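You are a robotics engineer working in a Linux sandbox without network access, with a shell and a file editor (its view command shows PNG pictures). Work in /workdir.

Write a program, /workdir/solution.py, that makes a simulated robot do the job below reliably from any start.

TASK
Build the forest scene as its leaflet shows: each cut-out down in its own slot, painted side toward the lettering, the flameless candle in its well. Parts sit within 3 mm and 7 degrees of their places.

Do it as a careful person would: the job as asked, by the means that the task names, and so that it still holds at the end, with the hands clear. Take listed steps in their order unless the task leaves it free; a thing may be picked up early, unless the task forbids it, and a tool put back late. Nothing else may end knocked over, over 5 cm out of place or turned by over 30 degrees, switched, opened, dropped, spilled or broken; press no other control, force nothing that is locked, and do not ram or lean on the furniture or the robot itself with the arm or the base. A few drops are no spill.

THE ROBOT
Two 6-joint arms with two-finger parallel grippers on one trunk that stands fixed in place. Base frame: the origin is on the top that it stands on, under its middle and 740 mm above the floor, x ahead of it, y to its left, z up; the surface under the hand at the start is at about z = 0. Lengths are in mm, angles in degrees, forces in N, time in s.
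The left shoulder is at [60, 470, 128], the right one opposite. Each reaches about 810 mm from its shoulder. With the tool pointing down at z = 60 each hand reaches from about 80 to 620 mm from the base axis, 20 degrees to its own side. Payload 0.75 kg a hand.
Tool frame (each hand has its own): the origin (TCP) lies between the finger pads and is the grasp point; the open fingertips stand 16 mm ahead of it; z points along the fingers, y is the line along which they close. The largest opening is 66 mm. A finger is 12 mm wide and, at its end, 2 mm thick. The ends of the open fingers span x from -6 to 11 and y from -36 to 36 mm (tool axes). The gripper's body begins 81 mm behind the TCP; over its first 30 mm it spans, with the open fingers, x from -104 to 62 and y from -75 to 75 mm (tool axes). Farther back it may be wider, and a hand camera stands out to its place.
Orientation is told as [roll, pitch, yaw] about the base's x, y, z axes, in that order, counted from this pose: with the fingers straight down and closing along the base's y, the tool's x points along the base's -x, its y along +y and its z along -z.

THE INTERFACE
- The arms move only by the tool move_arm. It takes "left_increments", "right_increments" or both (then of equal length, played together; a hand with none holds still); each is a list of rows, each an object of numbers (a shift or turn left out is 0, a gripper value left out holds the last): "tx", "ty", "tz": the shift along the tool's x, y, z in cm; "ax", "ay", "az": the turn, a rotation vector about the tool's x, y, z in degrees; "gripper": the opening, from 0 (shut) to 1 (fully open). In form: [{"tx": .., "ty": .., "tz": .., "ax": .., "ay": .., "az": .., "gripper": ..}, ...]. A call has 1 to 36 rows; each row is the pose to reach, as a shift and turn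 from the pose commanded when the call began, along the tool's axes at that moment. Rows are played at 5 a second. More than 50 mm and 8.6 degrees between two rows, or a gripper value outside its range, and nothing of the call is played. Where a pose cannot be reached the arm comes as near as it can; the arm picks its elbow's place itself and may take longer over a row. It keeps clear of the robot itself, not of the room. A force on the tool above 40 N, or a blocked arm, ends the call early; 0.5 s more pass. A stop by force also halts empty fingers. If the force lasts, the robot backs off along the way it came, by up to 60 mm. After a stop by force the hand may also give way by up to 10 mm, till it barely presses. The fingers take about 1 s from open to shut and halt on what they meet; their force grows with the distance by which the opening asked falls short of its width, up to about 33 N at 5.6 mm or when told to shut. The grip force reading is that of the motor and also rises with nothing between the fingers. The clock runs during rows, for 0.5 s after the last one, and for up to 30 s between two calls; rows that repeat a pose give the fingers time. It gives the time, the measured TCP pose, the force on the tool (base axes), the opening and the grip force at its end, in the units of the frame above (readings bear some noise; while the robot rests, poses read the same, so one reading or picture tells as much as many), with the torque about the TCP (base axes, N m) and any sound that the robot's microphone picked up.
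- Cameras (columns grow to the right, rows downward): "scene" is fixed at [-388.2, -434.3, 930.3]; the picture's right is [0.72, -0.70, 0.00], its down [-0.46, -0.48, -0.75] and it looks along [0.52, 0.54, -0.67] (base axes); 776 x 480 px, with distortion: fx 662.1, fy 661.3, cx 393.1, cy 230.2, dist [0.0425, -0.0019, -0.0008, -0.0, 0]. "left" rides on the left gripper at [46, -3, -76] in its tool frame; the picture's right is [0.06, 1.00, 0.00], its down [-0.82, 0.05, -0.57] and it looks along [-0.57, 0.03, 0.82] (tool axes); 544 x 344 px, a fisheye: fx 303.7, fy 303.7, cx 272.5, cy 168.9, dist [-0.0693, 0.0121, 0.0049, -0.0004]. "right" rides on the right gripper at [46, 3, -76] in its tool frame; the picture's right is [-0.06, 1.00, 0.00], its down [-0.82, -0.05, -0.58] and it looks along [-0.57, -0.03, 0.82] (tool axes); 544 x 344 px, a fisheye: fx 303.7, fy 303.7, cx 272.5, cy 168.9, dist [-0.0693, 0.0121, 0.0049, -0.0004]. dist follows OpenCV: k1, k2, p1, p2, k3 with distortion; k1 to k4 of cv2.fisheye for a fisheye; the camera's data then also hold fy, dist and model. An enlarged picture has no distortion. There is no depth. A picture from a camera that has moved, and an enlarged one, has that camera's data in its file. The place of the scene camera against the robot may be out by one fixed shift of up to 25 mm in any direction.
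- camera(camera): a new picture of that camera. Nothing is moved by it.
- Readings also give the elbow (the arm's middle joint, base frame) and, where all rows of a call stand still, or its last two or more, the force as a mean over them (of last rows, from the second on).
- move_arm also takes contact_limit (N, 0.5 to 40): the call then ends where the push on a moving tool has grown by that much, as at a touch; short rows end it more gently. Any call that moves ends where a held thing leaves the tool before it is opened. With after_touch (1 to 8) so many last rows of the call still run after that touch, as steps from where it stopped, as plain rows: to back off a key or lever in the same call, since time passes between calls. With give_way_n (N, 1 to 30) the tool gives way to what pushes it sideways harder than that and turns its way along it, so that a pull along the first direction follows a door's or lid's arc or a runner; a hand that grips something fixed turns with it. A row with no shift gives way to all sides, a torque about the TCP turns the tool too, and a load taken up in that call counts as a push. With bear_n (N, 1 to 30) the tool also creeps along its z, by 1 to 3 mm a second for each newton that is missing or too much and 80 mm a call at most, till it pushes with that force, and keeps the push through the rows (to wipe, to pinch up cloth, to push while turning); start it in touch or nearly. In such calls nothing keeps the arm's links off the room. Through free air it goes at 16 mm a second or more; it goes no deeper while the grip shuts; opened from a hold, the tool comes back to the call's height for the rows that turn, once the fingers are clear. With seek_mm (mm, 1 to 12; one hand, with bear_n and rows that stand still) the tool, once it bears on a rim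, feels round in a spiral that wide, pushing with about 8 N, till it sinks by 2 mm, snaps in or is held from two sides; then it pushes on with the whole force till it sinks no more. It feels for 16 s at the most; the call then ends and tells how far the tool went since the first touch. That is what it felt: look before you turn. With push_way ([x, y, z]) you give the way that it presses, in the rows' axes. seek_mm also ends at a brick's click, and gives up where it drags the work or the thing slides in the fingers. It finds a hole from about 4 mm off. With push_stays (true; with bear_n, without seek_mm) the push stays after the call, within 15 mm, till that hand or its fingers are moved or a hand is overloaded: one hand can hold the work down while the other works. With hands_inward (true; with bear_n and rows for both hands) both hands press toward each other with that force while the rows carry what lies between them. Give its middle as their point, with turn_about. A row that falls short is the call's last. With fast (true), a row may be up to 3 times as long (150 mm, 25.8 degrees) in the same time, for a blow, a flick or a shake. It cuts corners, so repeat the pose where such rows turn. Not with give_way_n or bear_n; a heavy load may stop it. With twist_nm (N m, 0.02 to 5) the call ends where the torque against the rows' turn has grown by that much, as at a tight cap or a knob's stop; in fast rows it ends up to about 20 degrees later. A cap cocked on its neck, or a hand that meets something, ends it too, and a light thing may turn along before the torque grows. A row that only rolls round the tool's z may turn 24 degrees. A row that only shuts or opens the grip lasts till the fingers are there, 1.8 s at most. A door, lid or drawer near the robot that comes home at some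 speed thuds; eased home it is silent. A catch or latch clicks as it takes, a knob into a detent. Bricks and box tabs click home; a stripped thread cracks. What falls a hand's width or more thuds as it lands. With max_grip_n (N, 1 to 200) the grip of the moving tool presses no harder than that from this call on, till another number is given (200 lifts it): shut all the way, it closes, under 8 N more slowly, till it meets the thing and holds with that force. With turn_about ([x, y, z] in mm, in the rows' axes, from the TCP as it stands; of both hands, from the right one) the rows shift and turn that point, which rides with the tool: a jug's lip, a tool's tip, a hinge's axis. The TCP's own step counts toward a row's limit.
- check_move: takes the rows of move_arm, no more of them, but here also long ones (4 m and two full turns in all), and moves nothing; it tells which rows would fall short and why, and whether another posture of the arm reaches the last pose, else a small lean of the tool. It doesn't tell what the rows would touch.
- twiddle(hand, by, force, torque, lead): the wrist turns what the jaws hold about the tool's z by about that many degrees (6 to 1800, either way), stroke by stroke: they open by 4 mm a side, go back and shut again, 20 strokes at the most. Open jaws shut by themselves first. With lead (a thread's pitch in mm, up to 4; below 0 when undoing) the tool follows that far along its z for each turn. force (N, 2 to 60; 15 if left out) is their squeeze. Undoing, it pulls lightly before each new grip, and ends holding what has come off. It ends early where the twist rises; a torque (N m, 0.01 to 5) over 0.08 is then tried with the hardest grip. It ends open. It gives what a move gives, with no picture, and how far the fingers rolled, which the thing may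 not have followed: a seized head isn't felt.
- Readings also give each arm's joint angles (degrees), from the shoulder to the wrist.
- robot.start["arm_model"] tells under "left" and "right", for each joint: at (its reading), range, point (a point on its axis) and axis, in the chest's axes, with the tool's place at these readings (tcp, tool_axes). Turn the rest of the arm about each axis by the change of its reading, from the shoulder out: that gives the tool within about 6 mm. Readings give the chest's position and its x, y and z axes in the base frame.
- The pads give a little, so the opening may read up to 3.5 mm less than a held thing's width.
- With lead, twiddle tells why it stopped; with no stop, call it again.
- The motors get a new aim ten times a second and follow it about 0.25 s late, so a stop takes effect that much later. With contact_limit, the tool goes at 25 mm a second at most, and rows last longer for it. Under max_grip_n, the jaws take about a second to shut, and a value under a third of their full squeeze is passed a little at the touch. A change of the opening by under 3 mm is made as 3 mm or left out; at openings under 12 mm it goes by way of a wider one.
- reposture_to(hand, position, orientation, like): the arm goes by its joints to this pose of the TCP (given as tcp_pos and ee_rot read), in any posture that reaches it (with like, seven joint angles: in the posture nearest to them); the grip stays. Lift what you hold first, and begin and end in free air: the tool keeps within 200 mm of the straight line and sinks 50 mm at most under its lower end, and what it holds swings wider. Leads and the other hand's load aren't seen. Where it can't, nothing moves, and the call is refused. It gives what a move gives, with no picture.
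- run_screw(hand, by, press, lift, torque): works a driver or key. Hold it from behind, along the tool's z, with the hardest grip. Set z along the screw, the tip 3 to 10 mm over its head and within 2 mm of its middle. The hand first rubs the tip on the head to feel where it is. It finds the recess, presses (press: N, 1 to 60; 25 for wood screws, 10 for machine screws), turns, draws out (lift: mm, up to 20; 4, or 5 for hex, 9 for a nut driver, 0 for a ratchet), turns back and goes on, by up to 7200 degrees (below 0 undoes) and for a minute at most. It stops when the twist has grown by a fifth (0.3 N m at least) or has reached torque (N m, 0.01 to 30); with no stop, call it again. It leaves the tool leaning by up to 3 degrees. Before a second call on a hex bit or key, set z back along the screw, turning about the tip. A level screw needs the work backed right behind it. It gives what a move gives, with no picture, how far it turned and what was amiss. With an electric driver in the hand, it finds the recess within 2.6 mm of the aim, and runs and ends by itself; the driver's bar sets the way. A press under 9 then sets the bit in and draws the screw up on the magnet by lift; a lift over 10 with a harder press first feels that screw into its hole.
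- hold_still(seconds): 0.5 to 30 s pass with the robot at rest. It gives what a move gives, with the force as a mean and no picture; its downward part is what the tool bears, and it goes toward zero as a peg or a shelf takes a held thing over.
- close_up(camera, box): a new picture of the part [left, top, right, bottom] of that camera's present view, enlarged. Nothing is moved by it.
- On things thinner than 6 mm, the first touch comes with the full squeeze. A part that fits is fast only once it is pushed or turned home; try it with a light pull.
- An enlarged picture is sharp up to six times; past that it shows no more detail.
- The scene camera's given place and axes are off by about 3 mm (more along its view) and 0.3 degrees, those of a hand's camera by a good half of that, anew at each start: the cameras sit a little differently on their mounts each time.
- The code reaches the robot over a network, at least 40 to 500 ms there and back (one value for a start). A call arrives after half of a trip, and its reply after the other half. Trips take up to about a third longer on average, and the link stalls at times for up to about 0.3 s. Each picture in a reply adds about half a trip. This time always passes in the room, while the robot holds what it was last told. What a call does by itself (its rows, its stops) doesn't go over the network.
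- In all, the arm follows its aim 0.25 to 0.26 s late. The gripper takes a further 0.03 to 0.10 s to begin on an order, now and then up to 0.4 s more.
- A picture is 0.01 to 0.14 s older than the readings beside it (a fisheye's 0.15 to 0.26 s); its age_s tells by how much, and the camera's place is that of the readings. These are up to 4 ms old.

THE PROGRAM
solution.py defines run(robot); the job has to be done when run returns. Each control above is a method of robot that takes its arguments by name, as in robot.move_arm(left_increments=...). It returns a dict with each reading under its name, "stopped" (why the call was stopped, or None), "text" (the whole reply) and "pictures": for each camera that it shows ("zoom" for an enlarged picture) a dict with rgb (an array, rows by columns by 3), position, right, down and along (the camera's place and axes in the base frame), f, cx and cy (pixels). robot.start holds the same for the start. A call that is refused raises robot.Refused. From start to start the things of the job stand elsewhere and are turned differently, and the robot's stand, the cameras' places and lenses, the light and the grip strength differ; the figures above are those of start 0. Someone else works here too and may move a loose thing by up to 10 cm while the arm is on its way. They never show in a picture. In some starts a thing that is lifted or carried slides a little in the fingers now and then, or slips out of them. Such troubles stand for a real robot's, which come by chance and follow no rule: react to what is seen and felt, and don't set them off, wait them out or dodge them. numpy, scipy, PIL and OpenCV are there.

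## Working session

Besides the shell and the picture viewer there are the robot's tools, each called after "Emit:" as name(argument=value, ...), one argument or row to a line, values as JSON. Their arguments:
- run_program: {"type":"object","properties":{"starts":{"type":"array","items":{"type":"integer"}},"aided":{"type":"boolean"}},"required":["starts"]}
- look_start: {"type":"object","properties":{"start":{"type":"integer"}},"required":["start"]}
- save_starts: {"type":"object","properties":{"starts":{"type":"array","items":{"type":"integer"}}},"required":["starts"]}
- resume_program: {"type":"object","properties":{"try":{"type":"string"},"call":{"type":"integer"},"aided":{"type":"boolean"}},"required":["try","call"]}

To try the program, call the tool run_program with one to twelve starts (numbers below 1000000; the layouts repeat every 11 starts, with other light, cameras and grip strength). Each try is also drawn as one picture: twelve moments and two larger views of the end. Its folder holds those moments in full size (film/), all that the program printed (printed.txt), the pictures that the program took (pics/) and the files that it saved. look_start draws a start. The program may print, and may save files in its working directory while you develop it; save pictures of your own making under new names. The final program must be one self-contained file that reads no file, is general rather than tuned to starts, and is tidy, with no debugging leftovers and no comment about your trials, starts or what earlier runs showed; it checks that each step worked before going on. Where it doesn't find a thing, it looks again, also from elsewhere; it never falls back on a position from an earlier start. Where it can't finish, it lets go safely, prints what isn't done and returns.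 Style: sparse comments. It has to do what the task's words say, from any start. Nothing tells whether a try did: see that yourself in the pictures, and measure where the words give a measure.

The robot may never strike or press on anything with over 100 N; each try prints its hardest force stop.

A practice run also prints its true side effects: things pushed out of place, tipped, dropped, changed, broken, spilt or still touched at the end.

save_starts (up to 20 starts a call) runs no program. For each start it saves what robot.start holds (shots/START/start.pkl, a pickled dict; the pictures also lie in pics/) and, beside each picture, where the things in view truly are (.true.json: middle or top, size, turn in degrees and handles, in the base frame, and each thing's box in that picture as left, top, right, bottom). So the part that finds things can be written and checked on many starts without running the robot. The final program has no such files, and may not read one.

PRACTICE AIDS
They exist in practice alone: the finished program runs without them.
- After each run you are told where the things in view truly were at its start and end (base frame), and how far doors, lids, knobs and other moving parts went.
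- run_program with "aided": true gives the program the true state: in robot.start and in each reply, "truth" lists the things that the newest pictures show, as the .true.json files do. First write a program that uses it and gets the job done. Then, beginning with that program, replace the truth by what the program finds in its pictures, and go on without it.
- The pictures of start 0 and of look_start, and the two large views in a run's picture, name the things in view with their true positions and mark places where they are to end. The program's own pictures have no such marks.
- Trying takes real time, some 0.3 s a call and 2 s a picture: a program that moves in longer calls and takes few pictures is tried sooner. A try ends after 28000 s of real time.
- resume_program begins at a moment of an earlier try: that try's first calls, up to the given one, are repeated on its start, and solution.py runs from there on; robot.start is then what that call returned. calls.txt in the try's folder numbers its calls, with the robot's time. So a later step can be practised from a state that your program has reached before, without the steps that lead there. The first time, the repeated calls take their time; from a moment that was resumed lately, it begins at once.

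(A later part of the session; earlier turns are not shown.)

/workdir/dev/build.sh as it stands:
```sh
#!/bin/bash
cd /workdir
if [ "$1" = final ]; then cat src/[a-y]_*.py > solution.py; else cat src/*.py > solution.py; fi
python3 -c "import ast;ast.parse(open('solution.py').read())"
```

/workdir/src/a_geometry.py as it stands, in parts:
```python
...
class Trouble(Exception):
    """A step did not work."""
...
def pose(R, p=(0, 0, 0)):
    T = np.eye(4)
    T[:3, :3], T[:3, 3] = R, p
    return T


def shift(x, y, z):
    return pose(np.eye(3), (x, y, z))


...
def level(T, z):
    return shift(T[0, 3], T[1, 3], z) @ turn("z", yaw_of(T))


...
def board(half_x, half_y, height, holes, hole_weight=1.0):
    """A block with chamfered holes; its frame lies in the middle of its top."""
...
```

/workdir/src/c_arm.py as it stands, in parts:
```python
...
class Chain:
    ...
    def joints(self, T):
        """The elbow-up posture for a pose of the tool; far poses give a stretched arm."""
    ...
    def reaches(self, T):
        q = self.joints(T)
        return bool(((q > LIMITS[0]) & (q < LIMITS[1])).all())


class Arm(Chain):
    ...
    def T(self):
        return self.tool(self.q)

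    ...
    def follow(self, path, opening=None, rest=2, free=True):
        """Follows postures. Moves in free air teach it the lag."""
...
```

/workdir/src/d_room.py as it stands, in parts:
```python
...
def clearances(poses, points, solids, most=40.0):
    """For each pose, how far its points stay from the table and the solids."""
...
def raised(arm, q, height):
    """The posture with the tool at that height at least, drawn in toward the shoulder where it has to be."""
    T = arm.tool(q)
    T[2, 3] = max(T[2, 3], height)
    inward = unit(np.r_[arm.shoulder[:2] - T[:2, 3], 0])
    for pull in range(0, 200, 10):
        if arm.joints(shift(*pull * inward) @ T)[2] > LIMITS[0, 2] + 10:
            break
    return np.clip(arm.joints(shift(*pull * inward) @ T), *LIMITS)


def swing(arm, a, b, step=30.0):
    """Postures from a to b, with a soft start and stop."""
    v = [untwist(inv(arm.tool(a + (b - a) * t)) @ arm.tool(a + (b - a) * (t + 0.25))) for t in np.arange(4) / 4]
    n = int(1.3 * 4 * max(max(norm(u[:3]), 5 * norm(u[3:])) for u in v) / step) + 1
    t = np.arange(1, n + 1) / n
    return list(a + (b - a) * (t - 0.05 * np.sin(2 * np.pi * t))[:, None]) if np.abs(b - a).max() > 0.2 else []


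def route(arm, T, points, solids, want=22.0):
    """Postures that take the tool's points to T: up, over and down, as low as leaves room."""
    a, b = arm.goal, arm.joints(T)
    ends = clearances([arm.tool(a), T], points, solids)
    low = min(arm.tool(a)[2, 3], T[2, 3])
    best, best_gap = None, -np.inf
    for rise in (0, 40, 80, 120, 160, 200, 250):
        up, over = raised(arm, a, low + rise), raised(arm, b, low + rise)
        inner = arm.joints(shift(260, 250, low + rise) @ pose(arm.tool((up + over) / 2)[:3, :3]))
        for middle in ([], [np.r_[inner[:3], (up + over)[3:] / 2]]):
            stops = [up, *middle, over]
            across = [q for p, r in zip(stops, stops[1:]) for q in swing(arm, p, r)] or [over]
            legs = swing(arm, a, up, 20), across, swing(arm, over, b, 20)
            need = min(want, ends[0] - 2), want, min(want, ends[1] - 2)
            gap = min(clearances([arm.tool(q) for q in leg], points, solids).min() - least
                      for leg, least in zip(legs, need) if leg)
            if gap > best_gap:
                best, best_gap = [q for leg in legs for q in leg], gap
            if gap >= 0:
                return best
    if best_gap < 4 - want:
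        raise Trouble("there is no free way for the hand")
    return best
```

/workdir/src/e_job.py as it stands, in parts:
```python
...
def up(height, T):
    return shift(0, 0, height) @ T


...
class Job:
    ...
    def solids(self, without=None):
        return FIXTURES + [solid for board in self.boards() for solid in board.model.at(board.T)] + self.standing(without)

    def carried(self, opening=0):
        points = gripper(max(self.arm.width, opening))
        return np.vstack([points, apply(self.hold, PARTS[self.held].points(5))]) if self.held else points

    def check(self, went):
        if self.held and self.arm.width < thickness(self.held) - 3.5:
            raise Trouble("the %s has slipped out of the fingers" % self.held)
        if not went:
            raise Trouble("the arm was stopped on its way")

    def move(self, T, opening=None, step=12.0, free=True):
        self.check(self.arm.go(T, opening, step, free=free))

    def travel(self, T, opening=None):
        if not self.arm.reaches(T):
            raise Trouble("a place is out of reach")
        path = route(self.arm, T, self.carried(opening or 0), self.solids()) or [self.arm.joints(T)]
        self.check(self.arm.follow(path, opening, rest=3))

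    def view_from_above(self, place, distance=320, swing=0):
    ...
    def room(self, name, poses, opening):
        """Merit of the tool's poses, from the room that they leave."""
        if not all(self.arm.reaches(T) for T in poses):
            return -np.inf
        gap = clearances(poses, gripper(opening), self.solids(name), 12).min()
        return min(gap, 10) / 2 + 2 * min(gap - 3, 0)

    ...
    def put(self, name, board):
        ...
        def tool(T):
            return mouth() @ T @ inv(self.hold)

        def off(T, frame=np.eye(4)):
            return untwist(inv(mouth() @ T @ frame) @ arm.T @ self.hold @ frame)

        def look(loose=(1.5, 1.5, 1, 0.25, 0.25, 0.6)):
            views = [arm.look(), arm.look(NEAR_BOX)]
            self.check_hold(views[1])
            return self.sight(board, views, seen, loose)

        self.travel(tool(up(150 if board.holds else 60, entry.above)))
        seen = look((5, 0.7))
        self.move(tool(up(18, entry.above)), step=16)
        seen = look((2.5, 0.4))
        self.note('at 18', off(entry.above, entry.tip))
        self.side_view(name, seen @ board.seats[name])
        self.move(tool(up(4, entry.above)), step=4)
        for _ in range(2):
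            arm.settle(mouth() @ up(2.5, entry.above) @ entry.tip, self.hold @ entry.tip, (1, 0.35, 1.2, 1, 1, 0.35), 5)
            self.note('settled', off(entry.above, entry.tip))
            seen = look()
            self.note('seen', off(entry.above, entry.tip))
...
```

```bash
cd /workdir && python3 - <<'E'
s=open('src/d_room.py').read()
i=s.index('def route(')
s=s[:i]+'''def climb(arm, q, height):
    """Postures from q straight up to that height."""
    z = arm.tool(q)[2, 3]
    return [q] + [raised(arm, q, h) for h in np.linspace(z, height, int((height - z) / 18) + 2)[1:] if height > z + 1]


def route(arm, a, b, points, solids):
    """Postures that take the tool's points from a to b: up, over and down, as low as leaves room."""
    low = min(arm.tool(a)[2, 3], arm.tool(b)[2, 3])
    best, best_gap = None, 6
    for height in low + np.arange(0, 281, 35):
        rising, sinking = climb(arm, a, max(height, arm.tool(a)[2, 3])), climb(arm, b, max(height, arm.tool(b)[2, 3]))
        mean = (rising[-1] + sinking[-1]) / 2
        inner = np.r_[arm.joints(shift(260, 250, height) @ pose(arm.tool(mean)[:3, :3]))[:3], mean[3:]]
        for stops in ([rising[-1], sinking[-1]], [rising[-1], inner, sinking[-1]]):
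            across = rising[-1:] + [q for p, r in zip(stops, stops[1:]) for q in swing(arm, p, r)]
            gap = clearances([arm.tool(q) for q in across], points, solids).min()
            if gap > best_gap:
                best, best_gap = rising[1:-1] + across + sinking[::-1], gap
            if gap >= 24:
                return best
    if best is None:
        raise Trouble("there is no free way for the hand")
    return best
'''
s=s.replace("for pull in range(0, 200, 10):","for pull in range(0, 200, 4):")
open('src/d_room.py','w').write(s)
s=open('src/e_job.py').read()
s=s.replace('''    def travel(self, T, opening=None):
        if not self.arm.reaches(T):
            raise Trouble("a place is out of reach")
        path = route(self.arm, T, self.carried(opening or 0), self.solids()) or [self.arm.joints(T)]
        self.check(self.arm.follow(path, opening, rest=3))
''','''    def travel(self, T, opening=None, above=0):
        """Goes to a pose, or as nearly over it as the arm can."""
        arm = self.arm
        if not arm.reaches(T):
            raise Trouble("a place is out of reach")
        q = raised(arm, arm.joints(T), T[2, 3] + above) if above else arm.joints(T)
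        self.check(arm.follow(route(arm, arm.goal, q, self.carried(opening or 0), self.solids()), opening, rest=3))
''')
s=s.replace('''        self.travel(tool(up(150 if board.holds else 60, entry.above)))
        seen = look((5, 0.7))
        self.move(tool(up(18, entry.above)), step=16)
''','''        self.travel(tool(entry.above), above=150 if board.holds else 60)
        seen = look((5, 0.7))
        board.T = level(seen, board.top)
        self.travel(tool(up(18, entry.above)))
''')
open('src/e_job.py','w').write(s)
E
python3 dev/mock.py 2>&1 | tail -30; dev/build.sh
```

```text
(184, 160, -36) ok 124 364 4.9
(115, 198, 147) ok 121 363 4.7
(136, 209, -50) ok 123 365 5.2
(177, 212, -38) ok 124 363 5.3
```

Emit:
run_program(
  starts=[6,1,2,3],
  aided=true,
)

```text
start 6: the program crashed; ended at 94 s after 50 calls; force stops 0; side effects: none; picture: runs/017_start6/film.png
truly, at the start (base frame, mm): slotted scene base middle [136.0, 209.0, 15.0], turned -50.0 degrees; mountain cut-out middle [375.0, 400.0, 77.0], turned -90.0 degrees; forest cut-out middle [375.0, 0.0, 58.0], turned -90.0 degrees; fir cut-out middle [290.0, 30.0, 59.0], turned -90.0 degrees; cabin cut-out middle [290.0, 415.0, 45.0], turned -90.0 degrees; moose cut-out middle [205.0, -22.0, 41.0], turned -90.0 degrees; bear cut-out middle [205.0, 372.0, 30.0], turned -90.0 degrees; flameless candle middle [139.0, -16.0, 23.0], turned 10.0 degrees; forest scene leaflet middle [536.0, 268.0, 133.0], turned -97.0 degrees; frayed buff middle [255.0, -280.0, 9.0], turned -70.0 degrees; brushroll leaflet middle [544.0, -300.0, 133.0], turned -90.0 degrees
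truly, at the end (base frame, mm): slotted scene base middle [136.0, 209.0, 15.0], turned -50.0 degrees; mountain cut-out middle [178.0, 243.0, 89.0], turned -51.0 degrees; forest cut-out middle [375.0, 0.0, 58.0], turned -90.0 degrees; fir cut-out middle [290.0, 30.0, 59.0], turned -90.0 degrees; moose cut-out middle [205.0, -22.0, 41.0], turned -90.0 degrees; bear cut-out middle [205.0, 372.0, 30.0], turned -90.0 degrees; flameless candle middle [130.0, -113.0, 23.0], turned 13.0 degrees; brass thumb nut middle [250.0, -439.0, 124.0], turned -136.0 degrees; clamping flange middle [251.0, -439.0, 109.0], turned -91.0 degrees; tan bristle ring middle [251.0, -439.0, 94.0], turned -91.0 degrees; brushroll stand middle [250.0, -439.0, 65.0], turned -91.0 degrees; frayed buff middle [255.0, -280.0, 9.0], turned -70.0 degrees; brushroll leaflet middle [544.0, -300.0, 133.0], turned -90.0 degrees
Traceback (most recent call last):
  File "solution.py", line 1195, in run
    _run(_Rec(robot))
    ~~~~^^^^^^^^^^^^^
  File "solution.py", line 1095, in run
    Job(robot).work()
    ~~~~~~~~~~~~~~~^^
  File "solution.py", line 1089, in work
    self.take(name)
    ~~~~~~~~~^^^^^^
  File "solution.py", line 990, in take
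    source = measure((4, 0.6))[1]
             ~~~~~~~^^^^^^^^^^
  File "solution.py", line 986, in measure
    raise Trouble("the %s is not where it was" % name)
<run_path>.Trouble: the candle is not where it was

start 1: the program ran to its end; ended at 397 s after 270 calls; force stops 0; side effects: none; picture: runs/017_start1/film.png
truly, at the start (base frame, mm): slotted scene base middle [115.0, 198.0, 15.0], turned 147.0 degrees; mountain cut-out middle [375.0, 400.0, 77.0], turned -90.0 degrees; forest cut-out middle [375.0, 0.0, 58.0], turned -90.0 degrees; fir cut-out middle [290.0, 30.0, 59.0], turned -90.0 degrees; cabin cut-out middle [290.0, 415.0, 45.0], turned -90.0 degrees; moose cut-out middle [205.0, -23.0, 41.0], turned -90.0 degrees; bear cut-out middle [205.0, 372.0, 30.0], turned -90.0 degrees; flameless candle middle [287.0, 220.0, 23.0], turned 167.0 degrees; forest scene leaflet middle [541.0, 288.0, 133.0], turned -91.0 degrees; frayed buff middle [255.0, -280.0, 9.0], turned -70.0 degrees; brushroll leaflet middle [544.0, -300.0, 133.0], turned -90.0 degrees; carousel post middle [690.0, 533.0, 80.0], turned 90.0 degrees
truly, at the end (base frame, mm): slotted scene base middle [115.0, 198.0, 15.0], turned 147.0 degrees; mountain cut-out middle [85.0, 153.0, 89.0], turned 147.0 degrees; forest cut-out middle [131.0, 166.0, 70.0], turned 147.0 degrees; fir cut-out middle [176.0, 180.0, 71.0], turned 147.0 degrees; cabin cut-out middle [81.0, 241.0, 57.0], turned 147.0 degrees; moose cut-out middle [172.0, 225.0, 53.0], turned 147.0 degrees; bear cut-out middle [108.0, 266.0, 42.0], turned 147.0 degrees; flameless candle middle [56.0, 214.0, 41.0], turned -133.0 degrees; brass thumb nut middle [250.0, -439.0, 124.0], turned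 -136.0 degrees; clamping flange middle [251.0, -439.0, 109.0], turned -91.0 degrees; tan bristle ring middle [251.0, -439.0, 94.0], turned -91.0 degrees; buff middle [250.0, -439.0, 76.0], turned -91.0 degrees; black bristle ring middle [250.0, -440.0, 58.0], turned -91.0 degrees; black bristle ring middle [250.0, -440.0, 40.0], turned -91.0 degrees; brushroll stand middle [250.0, -439.0, 65.0], turned -91.0 degrees; frayed buff middle [255.0, -280.0, 9.0], turned -70.0 degrees

start 2: the program ran to its end; ended at 386 s after 262 calls; force stops 0; side effects: none; picture: runs/017_start2/film.png
truly, at the start (base frame, mm): slotted scene base middle [169.0, 214.0, 15.0], turned -179.0 degrees; mountain cut-out middle [375.0, 400.0, 77.0], turned -90.0 degrees; forest cut-out middle [375.0, 0.0, 58.0], turned -90.0 degrees; fir cut-out middle [290.0, 30.0, 59.0], turned -90.0 degrees; cabin cut-out middle [290.0, 415.0, 45.0], turned -90.0 degrees; moose cut-out middle [205.0, -22.0, 41.0], turned -90.0 degrees; bear cut-out middle [205.0, 372.0, 30.0], turned -90.0 degrees; flameless candle middle [356.0, 262.0, 23.0], turned 31.0 degrees; brass thumb nut middle [250.0, -440.0, 124.0], turned -60.0 degrees; clamping flange middle [250.0, -440.0, 109.0], turned -90.0 degrees; tan bristle ring middle [250.0, -440.0, 94.0], turned -90.0 degrees; buff middle [250.0, -440.0, 76.0], turned -90.0 degrees; black bristle ring middle [250.0, -440.0, 58.0], turned -90.0 degrees; black bristle ring middle [250.0, -440.0, 40.0], turned -90.0 degrees; brushroll stand middle [250.0, -440.0, 65.0], turned -90.0 degrees; brushroll leaflet middle [544.0, -300.0, 133.0], turned -90.0 degrees
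truly, at the end (base frame, mm): slotted scene base middle [169.0, 214.0, 15.0], turned -179.0 degrees; mountain cut-out middle [170.0, 160.0, 89.0], turned -179.0 degrees; forest cut-out middle [202.0, 196.0, 70.0], turned -179.0 degrees; fir cut-out middle [308.0, 235.0, 24.0], turned 1.0 degrees; cabin cut-out middle [117.0, 231.0, 57.0], turned -179.0 degrees; moose cut-out middle [201.0, 268.0, 53.0], turned -179.0 degrees; bear cut-out middle [125.0, 267.0, 42.0], turned -179.0 degrees; flameless candle middle [111.0, 194.0, 41.0], turned -57.0 degrees; brass thumb nut middle [250.0, -440.0, 124.0], turned -60.0 degrees; clamping flange middle [250.0, -440.0, 109.0], turned -90.0 degrees; tan bristle ring middle [250.0, -440.0, 94.0], turned -90.0 degrees; buff middle [250.0, -440.0, 76.0], turned -90.0 degrees; black bristle ring middle [250.0, -440.0, 58.0], turned -90.0 degrees; black bristle ring middle [250.0, -440.0, 40.0], turned -90.0 degrees; brushroll stand middle [250.0, -440.0, 65.0], turned -90.0 degrees; brushroll leaflet middle [544.0, -300.0, 133.0], turned -90.0 degrees

start 3: the program ran to its end; ended at 579 s after 294 calls; force stops 0; side effects: none; picture: runs/017_start3/film.png
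truly, at the start (base frame, mm): slotted scene base middle [130.0, 184.0, 15.0], turned 105.0 degrees; mountain cut-out middle [375.0, 400.0, 77.0], turned -90.0 degrees; forest cut-out middle [375.0, 0.0, 58.0], turned -90.0 degrees; fir cut-out middle [290.0, 30.0, 59.0], turned -90.0 degrees; cabin cut-out middle [290.0, 415.0, 45.0], turned -90.0 degrees; moose cut-out middle [205.0, -22.0, 41.0], turned -90.0 degrees; bear cut-out middle [205.0, 372.0, 30.0], turned -90.0 degrees; flameless candle middle [329.0, 216.0, 23.0], turned 168.0 degrees; brass thumb nut middle [250.0, -440.0, 124.0], turned -62.0 degrees; clamping flange middle [250.0, -440.0, 109.0], turned -90.0 degrees; tan bristle ring middle [250.0, -440.0, 94.0], turned -90.0 degrees; buff middle [250.0, -440.0, 76.0], turned -90.0 degrees; black bristle ring middle [250.0, -440.0, 58.0], turned -90.0 degrees; black bristle ring middle [250.0, -440.0, 40.0], turned -90.0 degrees; brushroll stand middle [250.0, -440.0, 65.0], turned -90.0 degrees; brushroll leaflet middle [544.0, -300.0, 133.0], turned -90.0 degrees
truly, at the end (base frame, mm): slotted scene base middle [130.0, 184.0, 15.0], turned 105.0 degrees; mountain cut-out middle [78.0, 169.0, 89.0], turned 105.0 degrees; forest cut-out middle [121.0, 149.0, 70.0], turned 105.0 degrees; fir cut-out middle [164.0, 128.0, 71.0], turned 105.0 degrees; cabin cut-out middle [134.0, 239.0, 57.0], turned 105.0 degrees; moose cut-out middle [190.0, 166.0, 53.0], turned 105.0 degrees; bear cut-out middle [171.0, 239.0, 42.0], turned 105.0 degrees; flameless candle middle [98.0, 235.0, 41.0], turned -176.0 degrees; brass thumb nut middle [250.0, -440.0, 124.0], turned -62.0 degrees; clamping flange middle [250.0, -440.0, 109.0], turned -90.0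 degrees; tan bristle ring middle [250.0, -440.0, 94.0], turned -90.0 degrees; buff middle [250.0, -440.0, 76.0], turned -90.0 degrees; black bristle ring middle [250.0, -440.0, 58.0], turned -90.0 degrees; black bristle ring middle [250.0, -440.0, 40.0], turned -90.0 degrees; brushroll stand middle [250.0, -440.0, 65.0], turned -90.0 degrees; brushroll leaflet middle [544.0, -300.0, 133.0], turned -90.0 degrees
```

```bash
cd /workdir && ls -la . src dev runs | head -100 && cat src/e_job.py
```

```text
.:
total 88
drwxr-xr-x  8 agent agent  4096 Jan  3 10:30 .
drwxr-xr-x 22 root  root   4096 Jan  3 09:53 ..
drwxr-xr-x  2 agent agent  4096 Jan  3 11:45 dev
drwxr-xr-x  2 agent agent  4096 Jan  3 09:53 pics
drwxr-xr-x 27 agent agent  4096 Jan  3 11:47 runs
drwxr-xr-x 22 agent agent  4096 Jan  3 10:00 shots
-rw-r--r--  1 agent agent 54666 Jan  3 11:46 solution.py
drwxr-xr-x  2 agent agent  4096 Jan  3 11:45 src
drwxr-xr-x  3 agent agent  4096 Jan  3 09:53 start0

dev:
total 64
drwxr-xr-x 2 agent agent 4096 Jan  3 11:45 .
drwxr-xr-x 8 agent agent 4096 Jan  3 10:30 ..
-rwxr-xr-x 1 agent agent  182 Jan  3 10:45 build.sh
-rw-r--r-- 1 agent agent 7501 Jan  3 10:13 capture.py
-rw-r--r-- 1 agent agent 3048 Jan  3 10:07 common.py
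-rw-r--r-- 1 agent agent 1468 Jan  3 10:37 exp_fric.py
-rw-r--r-- 1 agent agent  998 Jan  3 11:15 exp_push.py
-rw-r--r-- 1 agent agent 4095 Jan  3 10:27 geo.py
-rw-r--r-- 1 agent agent 1043 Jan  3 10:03 kin.py
-rw-r--r-- 1 agent agent 1053 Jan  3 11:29 lib.py
-rw-r--r-- 1 agent agent  903 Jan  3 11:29 logs.py
-rw-r--r-- 1 agent agent 3856 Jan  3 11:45 mock.py
-rw-r--r-- 1 agent agent 1499 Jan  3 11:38 outl.py
-rw-r--r-- 1 agent agent 1428 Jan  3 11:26 replay.py
-rw-r--r-- 1 agent agent  660 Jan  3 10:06 view.py

runs:
total 108
drwxr-xr-x 27 agent agent 4096 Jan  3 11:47 .
drwxr-xr-x  8 agent agent 4096 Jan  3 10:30 ..
drwxr-xr-x  4 agent agent 4096 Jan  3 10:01 002_start4
drwxr-xr-x  4 agent agent 4096 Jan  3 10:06 003_start4
drwxr-xr-x  4 agent agent 4096 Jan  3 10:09 004_start4
drwxr-xr-x  4 agent agent 4096 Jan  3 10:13 005_start4
drwxr-xr-x  4 agent agent 4096 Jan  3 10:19 006_start4
drwxr-xr-x  4 agent agent 4096 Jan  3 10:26 007_start4
drwxr-xr-x  4 agent agent 4096 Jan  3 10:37 008_start4
drwxr-xr-x  4 agent agent 4096 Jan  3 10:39 009_start4
drwxr-xr-x  4 agent agent 4096 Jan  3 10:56 010_start4
drwxr-xr-x  4 agent agent 4096 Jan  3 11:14 011_start0
drwxr-xr-x  4 agent agent 4096 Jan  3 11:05 011_start1
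drwxr-xr-x  4 agent agent 4096 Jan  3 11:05 011_start2
drwxr-xr-x  4 agent agent 4096 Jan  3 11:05 011_start3
drwxr-xr-x  4 agent agent 4096 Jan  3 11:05 011_start5
drwxr-xr-x  4 agent agent 4096 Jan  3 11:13 011_start6
drwxr-xr-x  4 agent agent 4096 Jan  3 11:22 012_start6
drwxr-xr-x  4 agent agent 4096 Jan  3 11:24 013_start6
drwxr-xr-x  4 agent agent 4096 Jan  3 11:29 014_start4
drwxr-xr-x  4 agent agent 4096 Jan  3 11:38 015_start4
drwxr-xr-x  4 agent agent 4096 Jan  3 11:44 016_start1
drwxr-xr-x  4 agent agent 4096 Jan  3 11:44 016_start6
drwxr-xr-x  4 agent agent 4096 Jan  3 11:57 017_start1
drwxr-xr-x  4 agent agent 4096 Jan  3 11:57 017_start2
drwxr-xr-x  4 agent agent 4096 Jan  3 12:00 017_start3
drwxr-xr-x  4 agent agent 4096 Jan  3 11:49 017_start6

src:
total 72
drwxr-xr-x 2 agent agent  4096 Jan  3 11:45 .
drwxr-xr-x 8 agent agent  4096 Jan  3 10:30 ..
-rw-r--r-- 1 agent agent 11566 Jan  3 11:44 a_geometry.py
-rw-r--r-- 1 agent agent 10670 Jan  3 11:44 b_vision.py
-rw-r--r-- 1 agent agent  7842 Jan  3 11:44 c_arm.py
-rw-r--r-- 1 agent agent  4463 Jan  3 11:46 d_room.py
-rw-r--r-- 1 agent agent 16392 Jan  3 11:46 e_job.py
-rw-r--r-- 1 agent agent  3733 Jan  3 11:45 z_debug.py


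# ---------------------------------------------------------------- grasps and ways in

# where the finger pads may go on each cut-out (x, z), the best place first
PADS = {"mountain": [(0, 84), (0, 100)], "forest": [(-21, 68), (-21, 76), (19, 66)], "fir": [(0, 62), (0, 70), (0, 80)],
        "cabin": [(0, 54), (2, 62)], "moose": [(-8, 43), (-14, 44), (0, 46)], "bear": [(4, 37), (-6, 37)]}


def up(height, T):
    return shift(0, 0, height) @ T


def grasps(name):
    """Poses of the tool on a part, each with its demerit."""
    off = DOWN @ shift(*-PAD)
    if name == "candle":
        return [(shift(0, 0, CANDLE_TOP - 3) @ turn("y", lean) @ off, 0.08 * abs(lean)) for lean in range(-32, 33, 8)]
    return [(shift(x, 0, z) @ turn("y", lean) @ turn("z", side) @ off, 0.1 * abs(lean) + k)
            for k, (x, z) in enumerate(PADS[name]) for lean in (0, 9, -9, 18, -18, 27, -27) for side in (0, 180)]


def thickness(name):
    return 2 * CANDLE_RADIUS if name == "candle" else THICK


def spins(name):
    """The turns that leave a part looking the same."""
    return [turn("z", angle) for angle in range(0, 360 if name == "candle" else 1, 15)]


def overhead(name, grasp):
    """How far above a grasp the fingertips are clear of the part."""
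    return PARTS[name].points(9)[:, 2].max() - apply(grasp, finger(20, 1))[:, 2].min() + 14


class Entry:
    """A way into a seat, as poses of the part in the seat's mouth.

    A cut-out dips one corner of its tab into the slot, slides up to that end and only then is set upright,
    so that it need not be placed exactly along the slot. The tip is the frame of that corner.
    """

    def __init__(self, name, side, spin, slack):
        half = side * HALF_TAB.get(name, 0)
        tilt = side * np.degrees(np.arcsin(min(0.23, 5 / max(abs(half), 1))))
        self.tip = inv(spin) @ shift(half, 0, 0) @ turn("y", -tilt)
        self.above = shift(half - side * (slack + 0.5), 0, 0) @ inv(self.tip)
        self.at_end = shift(half + side * slack, 0, -5) @ inv(self.tip)
        self.upright = shift(side * (slack - 0.5), 0, -6) @ spin
        self.poses = [up(h, self.above) for h in (100, 60, 30, 14, 3, -5)] + [self.at_end, self.upright, up(-14, spin)]


def entries(name, slack=3.0):
    if name == "candle":
        return [Entry(name, 0, spin, 0) for spin in spins(name)]
    return [Entry(name, side, np.eye(4), slack) for side in (-1, 1)]


def about_pad(hold, loose):
    """A prior for a held part that may shift by so much at the pads and turn by so much about them."""
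    A = np.eye(6)
    A[:3, 3:] = np.radians(np.cross(np.eye(3), apply(inv(hold), PAD))).T
    return A.T @ np.diag(np.array(loose, float) ** -2) @ A


# ---------------------------------------------------------------- the job

AREA, AREA_SIZE = shift(210, 150, 0), (250, 480)
SWEEP = [shift(x, y, 0) for x, y in ((200, 170), (340, 170), (290, 380), (130, 330), (290, -20), (150, -60), (250, -200))]
NEAR_BOX = [187, 0, 357, 170]
SAFE_HEIGHT = 185


class Job:
    def __init__(self, robot):
        self.robot, self.arm = robot, Arm(robot, "left")
        self.base = Board("base", BASE, BASE_TOP, PLACES, TAB_DEPTH)
        self.racks = [Board("rack", model, RACK_TOP, rack, RACK_TOP - RACK_FLOOR, True)
                      for model, rack in zip(RACK_BOARDS, RACKS)]
        self.loose, self.done = {}, set()
        self.held, self.hold = None, None
        self.scene_shift = np.eye(4)

    # ---- moving

    def boards(self):
        return [board for board in (self.base, *self.racks) if board.T is not None]

    def standing(self, without=None):
        return ([solid for board in self.boards() for solid in board.standing(board.T, without)]
                + [solid for part, T in self.loose.items() if part != without for solid in PARTS[part].at(T)])

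    def solids(self, without=None):
        return FIXTURES + [solid for board in self.boards() for solid in board.model.at(board.T)] + self.standing(without)

    def carried(self, opening=0):
        points = gripper(max(self.arm.width, opening))
        return np.vstack([points, apply(self.hold, PARTS[self.held].points(5))]) if self.held else points

    def check(self, went):
        if self.held and self.arm.width < thickness(self.held) - 3.5:
            raise Trouble("the %s has slipped out of the fingers" % self.held)
        if not went:
            raise Trouble("the arm was stopped on its way")

    def move(self, T, opening=None, step=12.0, free=True):
        self.check(self.arm.go(T, opening, step, free=free))

    def travel(self, T, opening=None, above=0):
        """Goes to a pose, or as nearly over it as the arm can."""
        arm = self.arm
        if not arm.reaches(T):
            raise Trouble("a place is out of reach")
        q = raised(arm, arm.joints(T), T[2, 3] + above) if above else arm.joints(T)
        self.check(arm.follow(route(arm, arm.goal, q, self.carried(opening or 0), self.solids()), opening, rest=3))

    def view_from_above(self, place, distance=320, swing=0):
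        """A picture with that place in the part of the view that the fingers leave free."""
        P = place[:3, 3]
        azimuth = np.degrees(np.arctan2(*(P[:2] - self.arm.shoulder[:2])[::-1]))
        for lean in range(0, 50, 8):
            T = shift(*P) @ turn("z", azimuth + swing) @ turn("y", -lean) @ DOWN
            T = T @ shift((0.23 if self.held else 0.36) * distance - 46, 0, 77 - 0.93 * distance)
            T = up(max(0, SAFE_HEIGHT - apply(T, self.carried())[:, 2].min()), T)
            if self.arm.reaches(up(25, T)):
                break
        self.travel(T, None if self.held else 66)
        return self.arm.look()

    # ---- finding

    def scene(self):
        return View(self.robot.camera(camera="scene")["pictures"]["scene"], self.scene_shift)

    def in_hand(self, view):
        return PARTS[self.held].at(view.tool @ self.hold) if self.held else []

    def find_board(self, board, guess, swing=0):
        """Looks at the guess and then all over the table; gives the view and the board's pose in it."""
        for place in [guess] + SWEEP:
            for _ in range(2):
                view = self.view_from_above(place, swing=swing)
                fit = spot_board(view, board, place, 160, self.in_hand(view))
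                if fit.merit() < 0.6:
                    break
                if norm((fit.T - place)[:2, 3]) < 70:
                    return view, fit.T
                place = fit.T
        raise Trouble("the %s is not found" % board.name)

    def survey(self):
        """Finds the boards, and from how they look from several places the joints' zero errors."""
        scene, sightings = self.scene(), []
        rough = {board: spot_board(scene, board, AREA, AREA_SIZE) for board in (self.base, *self.racks)}
        for board, swing in ((self.racks[1], 0), (self.base, -35), (self.base, 35), (self.racks[0], 0)):
            view, T = self.find_board(board, rough[board].T if board.T is None else board.T, swing)
            sightings.append((board, self.arm.read, inv(view.tool) @ T))
            board.T = level(T, board.top)
            self.calibrate(sightings)
        clearest = max(rough, key=lambda board: rough[board].merit())
        self.scene_shift = shift(*(clearest.T - rough[clearest].T)[:3, 3].clip(-40, 40))

    def calibrate(self, sightings):
        boards = self.boards()

        def places(x):
            return {b: b.T @ shift(*v[:2], 0) @ turn("z", v[2]) for b, v in zip(boards, x[6:].reshape(-1, 3))}

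        def misfit(x):
            T = places(x)
            off = [untwist(inv(T[b]) @ self.arm.tool(read + x[:6]) @ seen) for b, read, seen in sightings]
            return np.r_[(np.array(off) / (2, 2, 2, 0.5, 0.5, 0.4)).ravel(), x[:6] / (0.1, 1, 1, 3, 3, 3)]

        x = least_squares(misfit, np.r_[self.arm.offset, np.zeros(3 * len(boards))], loss="cauchy", f_scale=2).x
        for board, T in places(x).items():
            board.T = T
        self.arm.goal = self.arm.goal + x[:6] - self.arm.offset
        self.arm.offset = x[:6]

    def find_base(self):
        guess = spot_board(self.scene(), self.base, AREA, AREA_SIZE)
        self.base.T = level(self.find_board(self.base, guess.T if guess.merit() > 0.6 else self.base.T)[1], BASE_TOP)

    def find_candle(self):
        guess = spot_candle(self.scene(), AREA, AREA_SIZE)
        for place in ([guess.T] if guess else []) + SWEEP:
            fit = spot_candle(self.view_from_above(place, 290), place, (160, 160))
            if fit:
                self.loose["candle"] = shift(*fit.T[:2, 3], 0)
                return
        raise Trouble("the candle is not found")

    def sight(self, board, views, T, loose):
        """A board's pose as it is seen from here."""
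        blockers = [solid for other in self.boards() if other is not board for solid in other.standing(other.T)]
        blockers += self.in_hand(views[0])
        if board is self.base:
            fit = Fit(BASE, T, views, blockers + board.standing(T), loose)
        else:
            fit = Fit(board.filled(), T, views, blockers, loose, (3, 1.5, 0.7, 0.4, 0.25))
        if fit.share < 0.5:
            raise Trouble("the %s is not where it was" % board.name)
        return fit.T

    # ---- choosing a grasp

    def room(self, name, poses, opening):
        """Merit of the tool's poses, from the room that they leave."""
        if not all(self.arm.reaches(T) for T in poses):
            return -np.inf
        gap = clearances(poses, gripper(opening), self.solids(name), 12).min()
        return min(gap, 10) / 2 + 2 * min(gap - 3, 0)

    def best_entry(self, name, board, grasp, slack=3.0):
        mouth = up(board.depth, board.T @ board.seats[name])
        rated = []
        for entry in entries(name, slack):
            poses = [mouth @ T @ grasp for T in entry.poses]
            rated.append((self.room(name, poses, thickness(name) + 5) - 0.02 * tilt_of(poses[0] @ DOWN), entry))
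        return max(rated, key=lambda option: option[0])

    def choose(self, name, source):
        """The grasp with the most room, both where the part is and where it goes."""
        options = []
        for grasp, demerit in grasps(name):
            steps = (-4, 20, overhead(name, grasp) + 10)
            here, spin = max(((self.room(name, [up(h, source @ S @ grasp) for h in steps], thickness(name) + 18), S)
                              for S in spins(name)), key=lambda option: option[0])
            if here > -np.inf:
                outlook = -np.sign(grasp[0, 0] * PLACES[name][0]) * (name != "candle")
                options.append((here + self.best_entry(name, self.base, grasp)[0] - demerit - outlook, grasp, spin))
        merit, *choice = max(options, key=lambda option: option[0], default=(-np.inf,))
        if merit < -15:
            raise Trouble("there is no room to grasp the " + name)
        return choice

    # ---- picking

    def take(self, name):
        arm, board = self.arm, next((board for board in self.boards() if name in board.holds), None)
        source = board.T @ board.holds[name] if board else self.loose[name]
        grasp, spin = self.choose(name, source)
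        source = source @ spin

        def measure(loose):
            view = arm.look()
            if board:
                place = board.holds[name] @ spin
                return view, self.sight(board, [view], source @ inv(place), loose) @ place
            fit = Fit(PARTS[name], source, [view], (), (4, 4, 2, 0.5, 0.5, 0.1))
            if fit.share < 0.6:
                raise Trouble("the %s is not where it was" % name)
            return view, fit.T

        self.travel(up(overhead(name, grasp), source @ grasp), thickness(name) + 26)
        source = measure((4, 0.6))[1]
        self.move(up(8, source @ grasp), thickness(name) + 18)
        source = measure((1.2, 0.2))[1]
        self.move(source @ grasp)
        arm.settle(source @ grasp, within=(1.2, 0.9, 2, 0.6, 1, 0.6))
        arm.grip(0)
        if abs(arm.width - thickness(name) + 1) > 2.5:
            raise Trouble("the grip on the %s failed" % name)
        view, source = measure((0.8, 0.15))
        self.note('rack hold', untwist(grasp @ inv(view.tool) @ source))
        off = untwist(grasp @ inv(view.tool) @ source) * (1, 0, 1, 0, 1, 0)
        self.held, self.hold, self.nominal = name, inv(grasp) @ twist(off), inv(grasp)
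        self.picked = self.hold
        del (board.holds if board else self.loose)[name]
        arm.goal = arm.q
        self.move(up(32, arm.T), step=6)
        self.check_hold(arm.look(NEAR_BOX))

    def check_hold(self, view):
        T, model = view.tool @ self.picked, PARTS[self.held]
        free = Fit(model, T, [view], (), about_pad(self.picked, (2, 1.2, 2, 0.4, 3, 0.6)), (1.5, 0.7, 0.4, 0.25))
        fit = Fit(model, T, [view], (), about_pad(self.picked, (0.02, 1.2, 0.02, 0.4, 0.02, 0.6)), (1.5, 0.7, 0.4, 0.25))
        self.hold = inv(view.tool) @ (free if self.held == "candle" else fit).T
        self.note('hold', untwist(inv(T) @ fit.T), 'free', untwist(inv(T) @ free.T), np.sqrt(np.diag(free.cov)))

    # ---- placing

    def put(self, name, board):
        arm, seen = self.arm, board.T
        entry = self.best_entry(name, board, inv(self.hold))[1]

        def mouth():
            return seen @ up(board.depth, board.seats[name])

        def tool(T):
            return mouth() @ T @ inv(self.hold)

        def off(T, frame=np.eye(4)):
            return untwist(inv(mouth() @ T @ frame) @ arm.T @ self.hold @ frame)

        def look(loose=(1.5, 1.5, 1, 0.25, 0.25, 0.6)):
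            views = [arm.look(), arm.look(NEAR_BOX)]
            self.check_hold(views[1])
            return self.sight(board, views, seen, loose)

        self.travel(tool(entry.above), above=150 if board.holds else 60)
        seen = look((5, 0.7))
        board.T = level(seen, board.top)
        self.travel(tool(up(18, entry.above)))
        seen = look((2.5, 0.4))
        self.note('at 18', off(entry.above, entry.tip))
        self.side_view(name, seen @ board.seats[name])
        self.move(tool(up(4, entry.above)), step=4)
        for _ in range(2):
            arm.settle(mouth() @ up(2.5, entry.above) @ entry.tip, self.hold @ entry.tip, (1, 0.35, 1.2, 1, 1, 0.35), 5)
            self.note('settled', off(entry.above, entry.tip))
            seen = look()
            self.note('seen', off(entry.above, entry.tip))
            if (np.abs(off(entry.above, entry.tip)[[0, 1, 5]]) < (1.5, 0.5, 0.5)).all():
                break
        for aside in (0, 2.5, -2.5, 4, -4):
            arm.go(tool(shift(0, aside, -5) @ entry.above), step=1.5, free=False)
            self.note('dipped', aside, off(entry.above, entry.tip))
            if off(entry.above, entry.tip)[2] < -2.7:
                break
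        if name != "candle":
            arm.go(tool(entry.at_end), step=2, free=False)
            self.note('at end', off(entry.at_end, entry.tip))
            arm.go(tool(entry.upright), step=4, free=False)
            self.note('upright', off(entry.upright))
        seen = look()
        self.note('upright seen', off(entry.poses[-1]))
        arm.go(tool(up(1 if name == "candle" else 0, entry.poses[-1])), step=2, free=False)
        self.note('home', off(entry.poses[-1]))
        seen = look()
        self.note('home seen', off(entry.poses[-1]))
        self.side_view(name, seen @ board.seats[name])
        arm.grip(thickness(name) + 6)
        self.held = None
        board.holds[name] = board.seats[name]
        board.T = level(seen, board.top)
        arm.goal = arm.q
        self.move(up(overhead(name, inv(self.hold)) + 10, arm.T), step=8)

    def review(self):
        view = self.view_from_above(self.base.T, 300)
        self.base.T = level(self.sight(self.base, [view], self.base.T, (5, 1)), BASE_TOP)
        u = view.project(self.base.T[:3, 3]).clip(115, view.size - 115)
        self.arm.look([*(u - 115), *(u + 115)])

    def work(self):
        other = Arm(self.robot, "right")
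        if other.T[1, 3] > -400:
            other.reposture(shift(300, -480, 300) @ DOWN)
        self.arm.reposture(up(20, self.arm.T))
        self.survey()
        for name in ORDER:
            if name == "candle":
                self.find_candle()
            self.take(name)
            self.put(name, self.base)
            self.review()


def run(robot):
    Job(robot).work()
```

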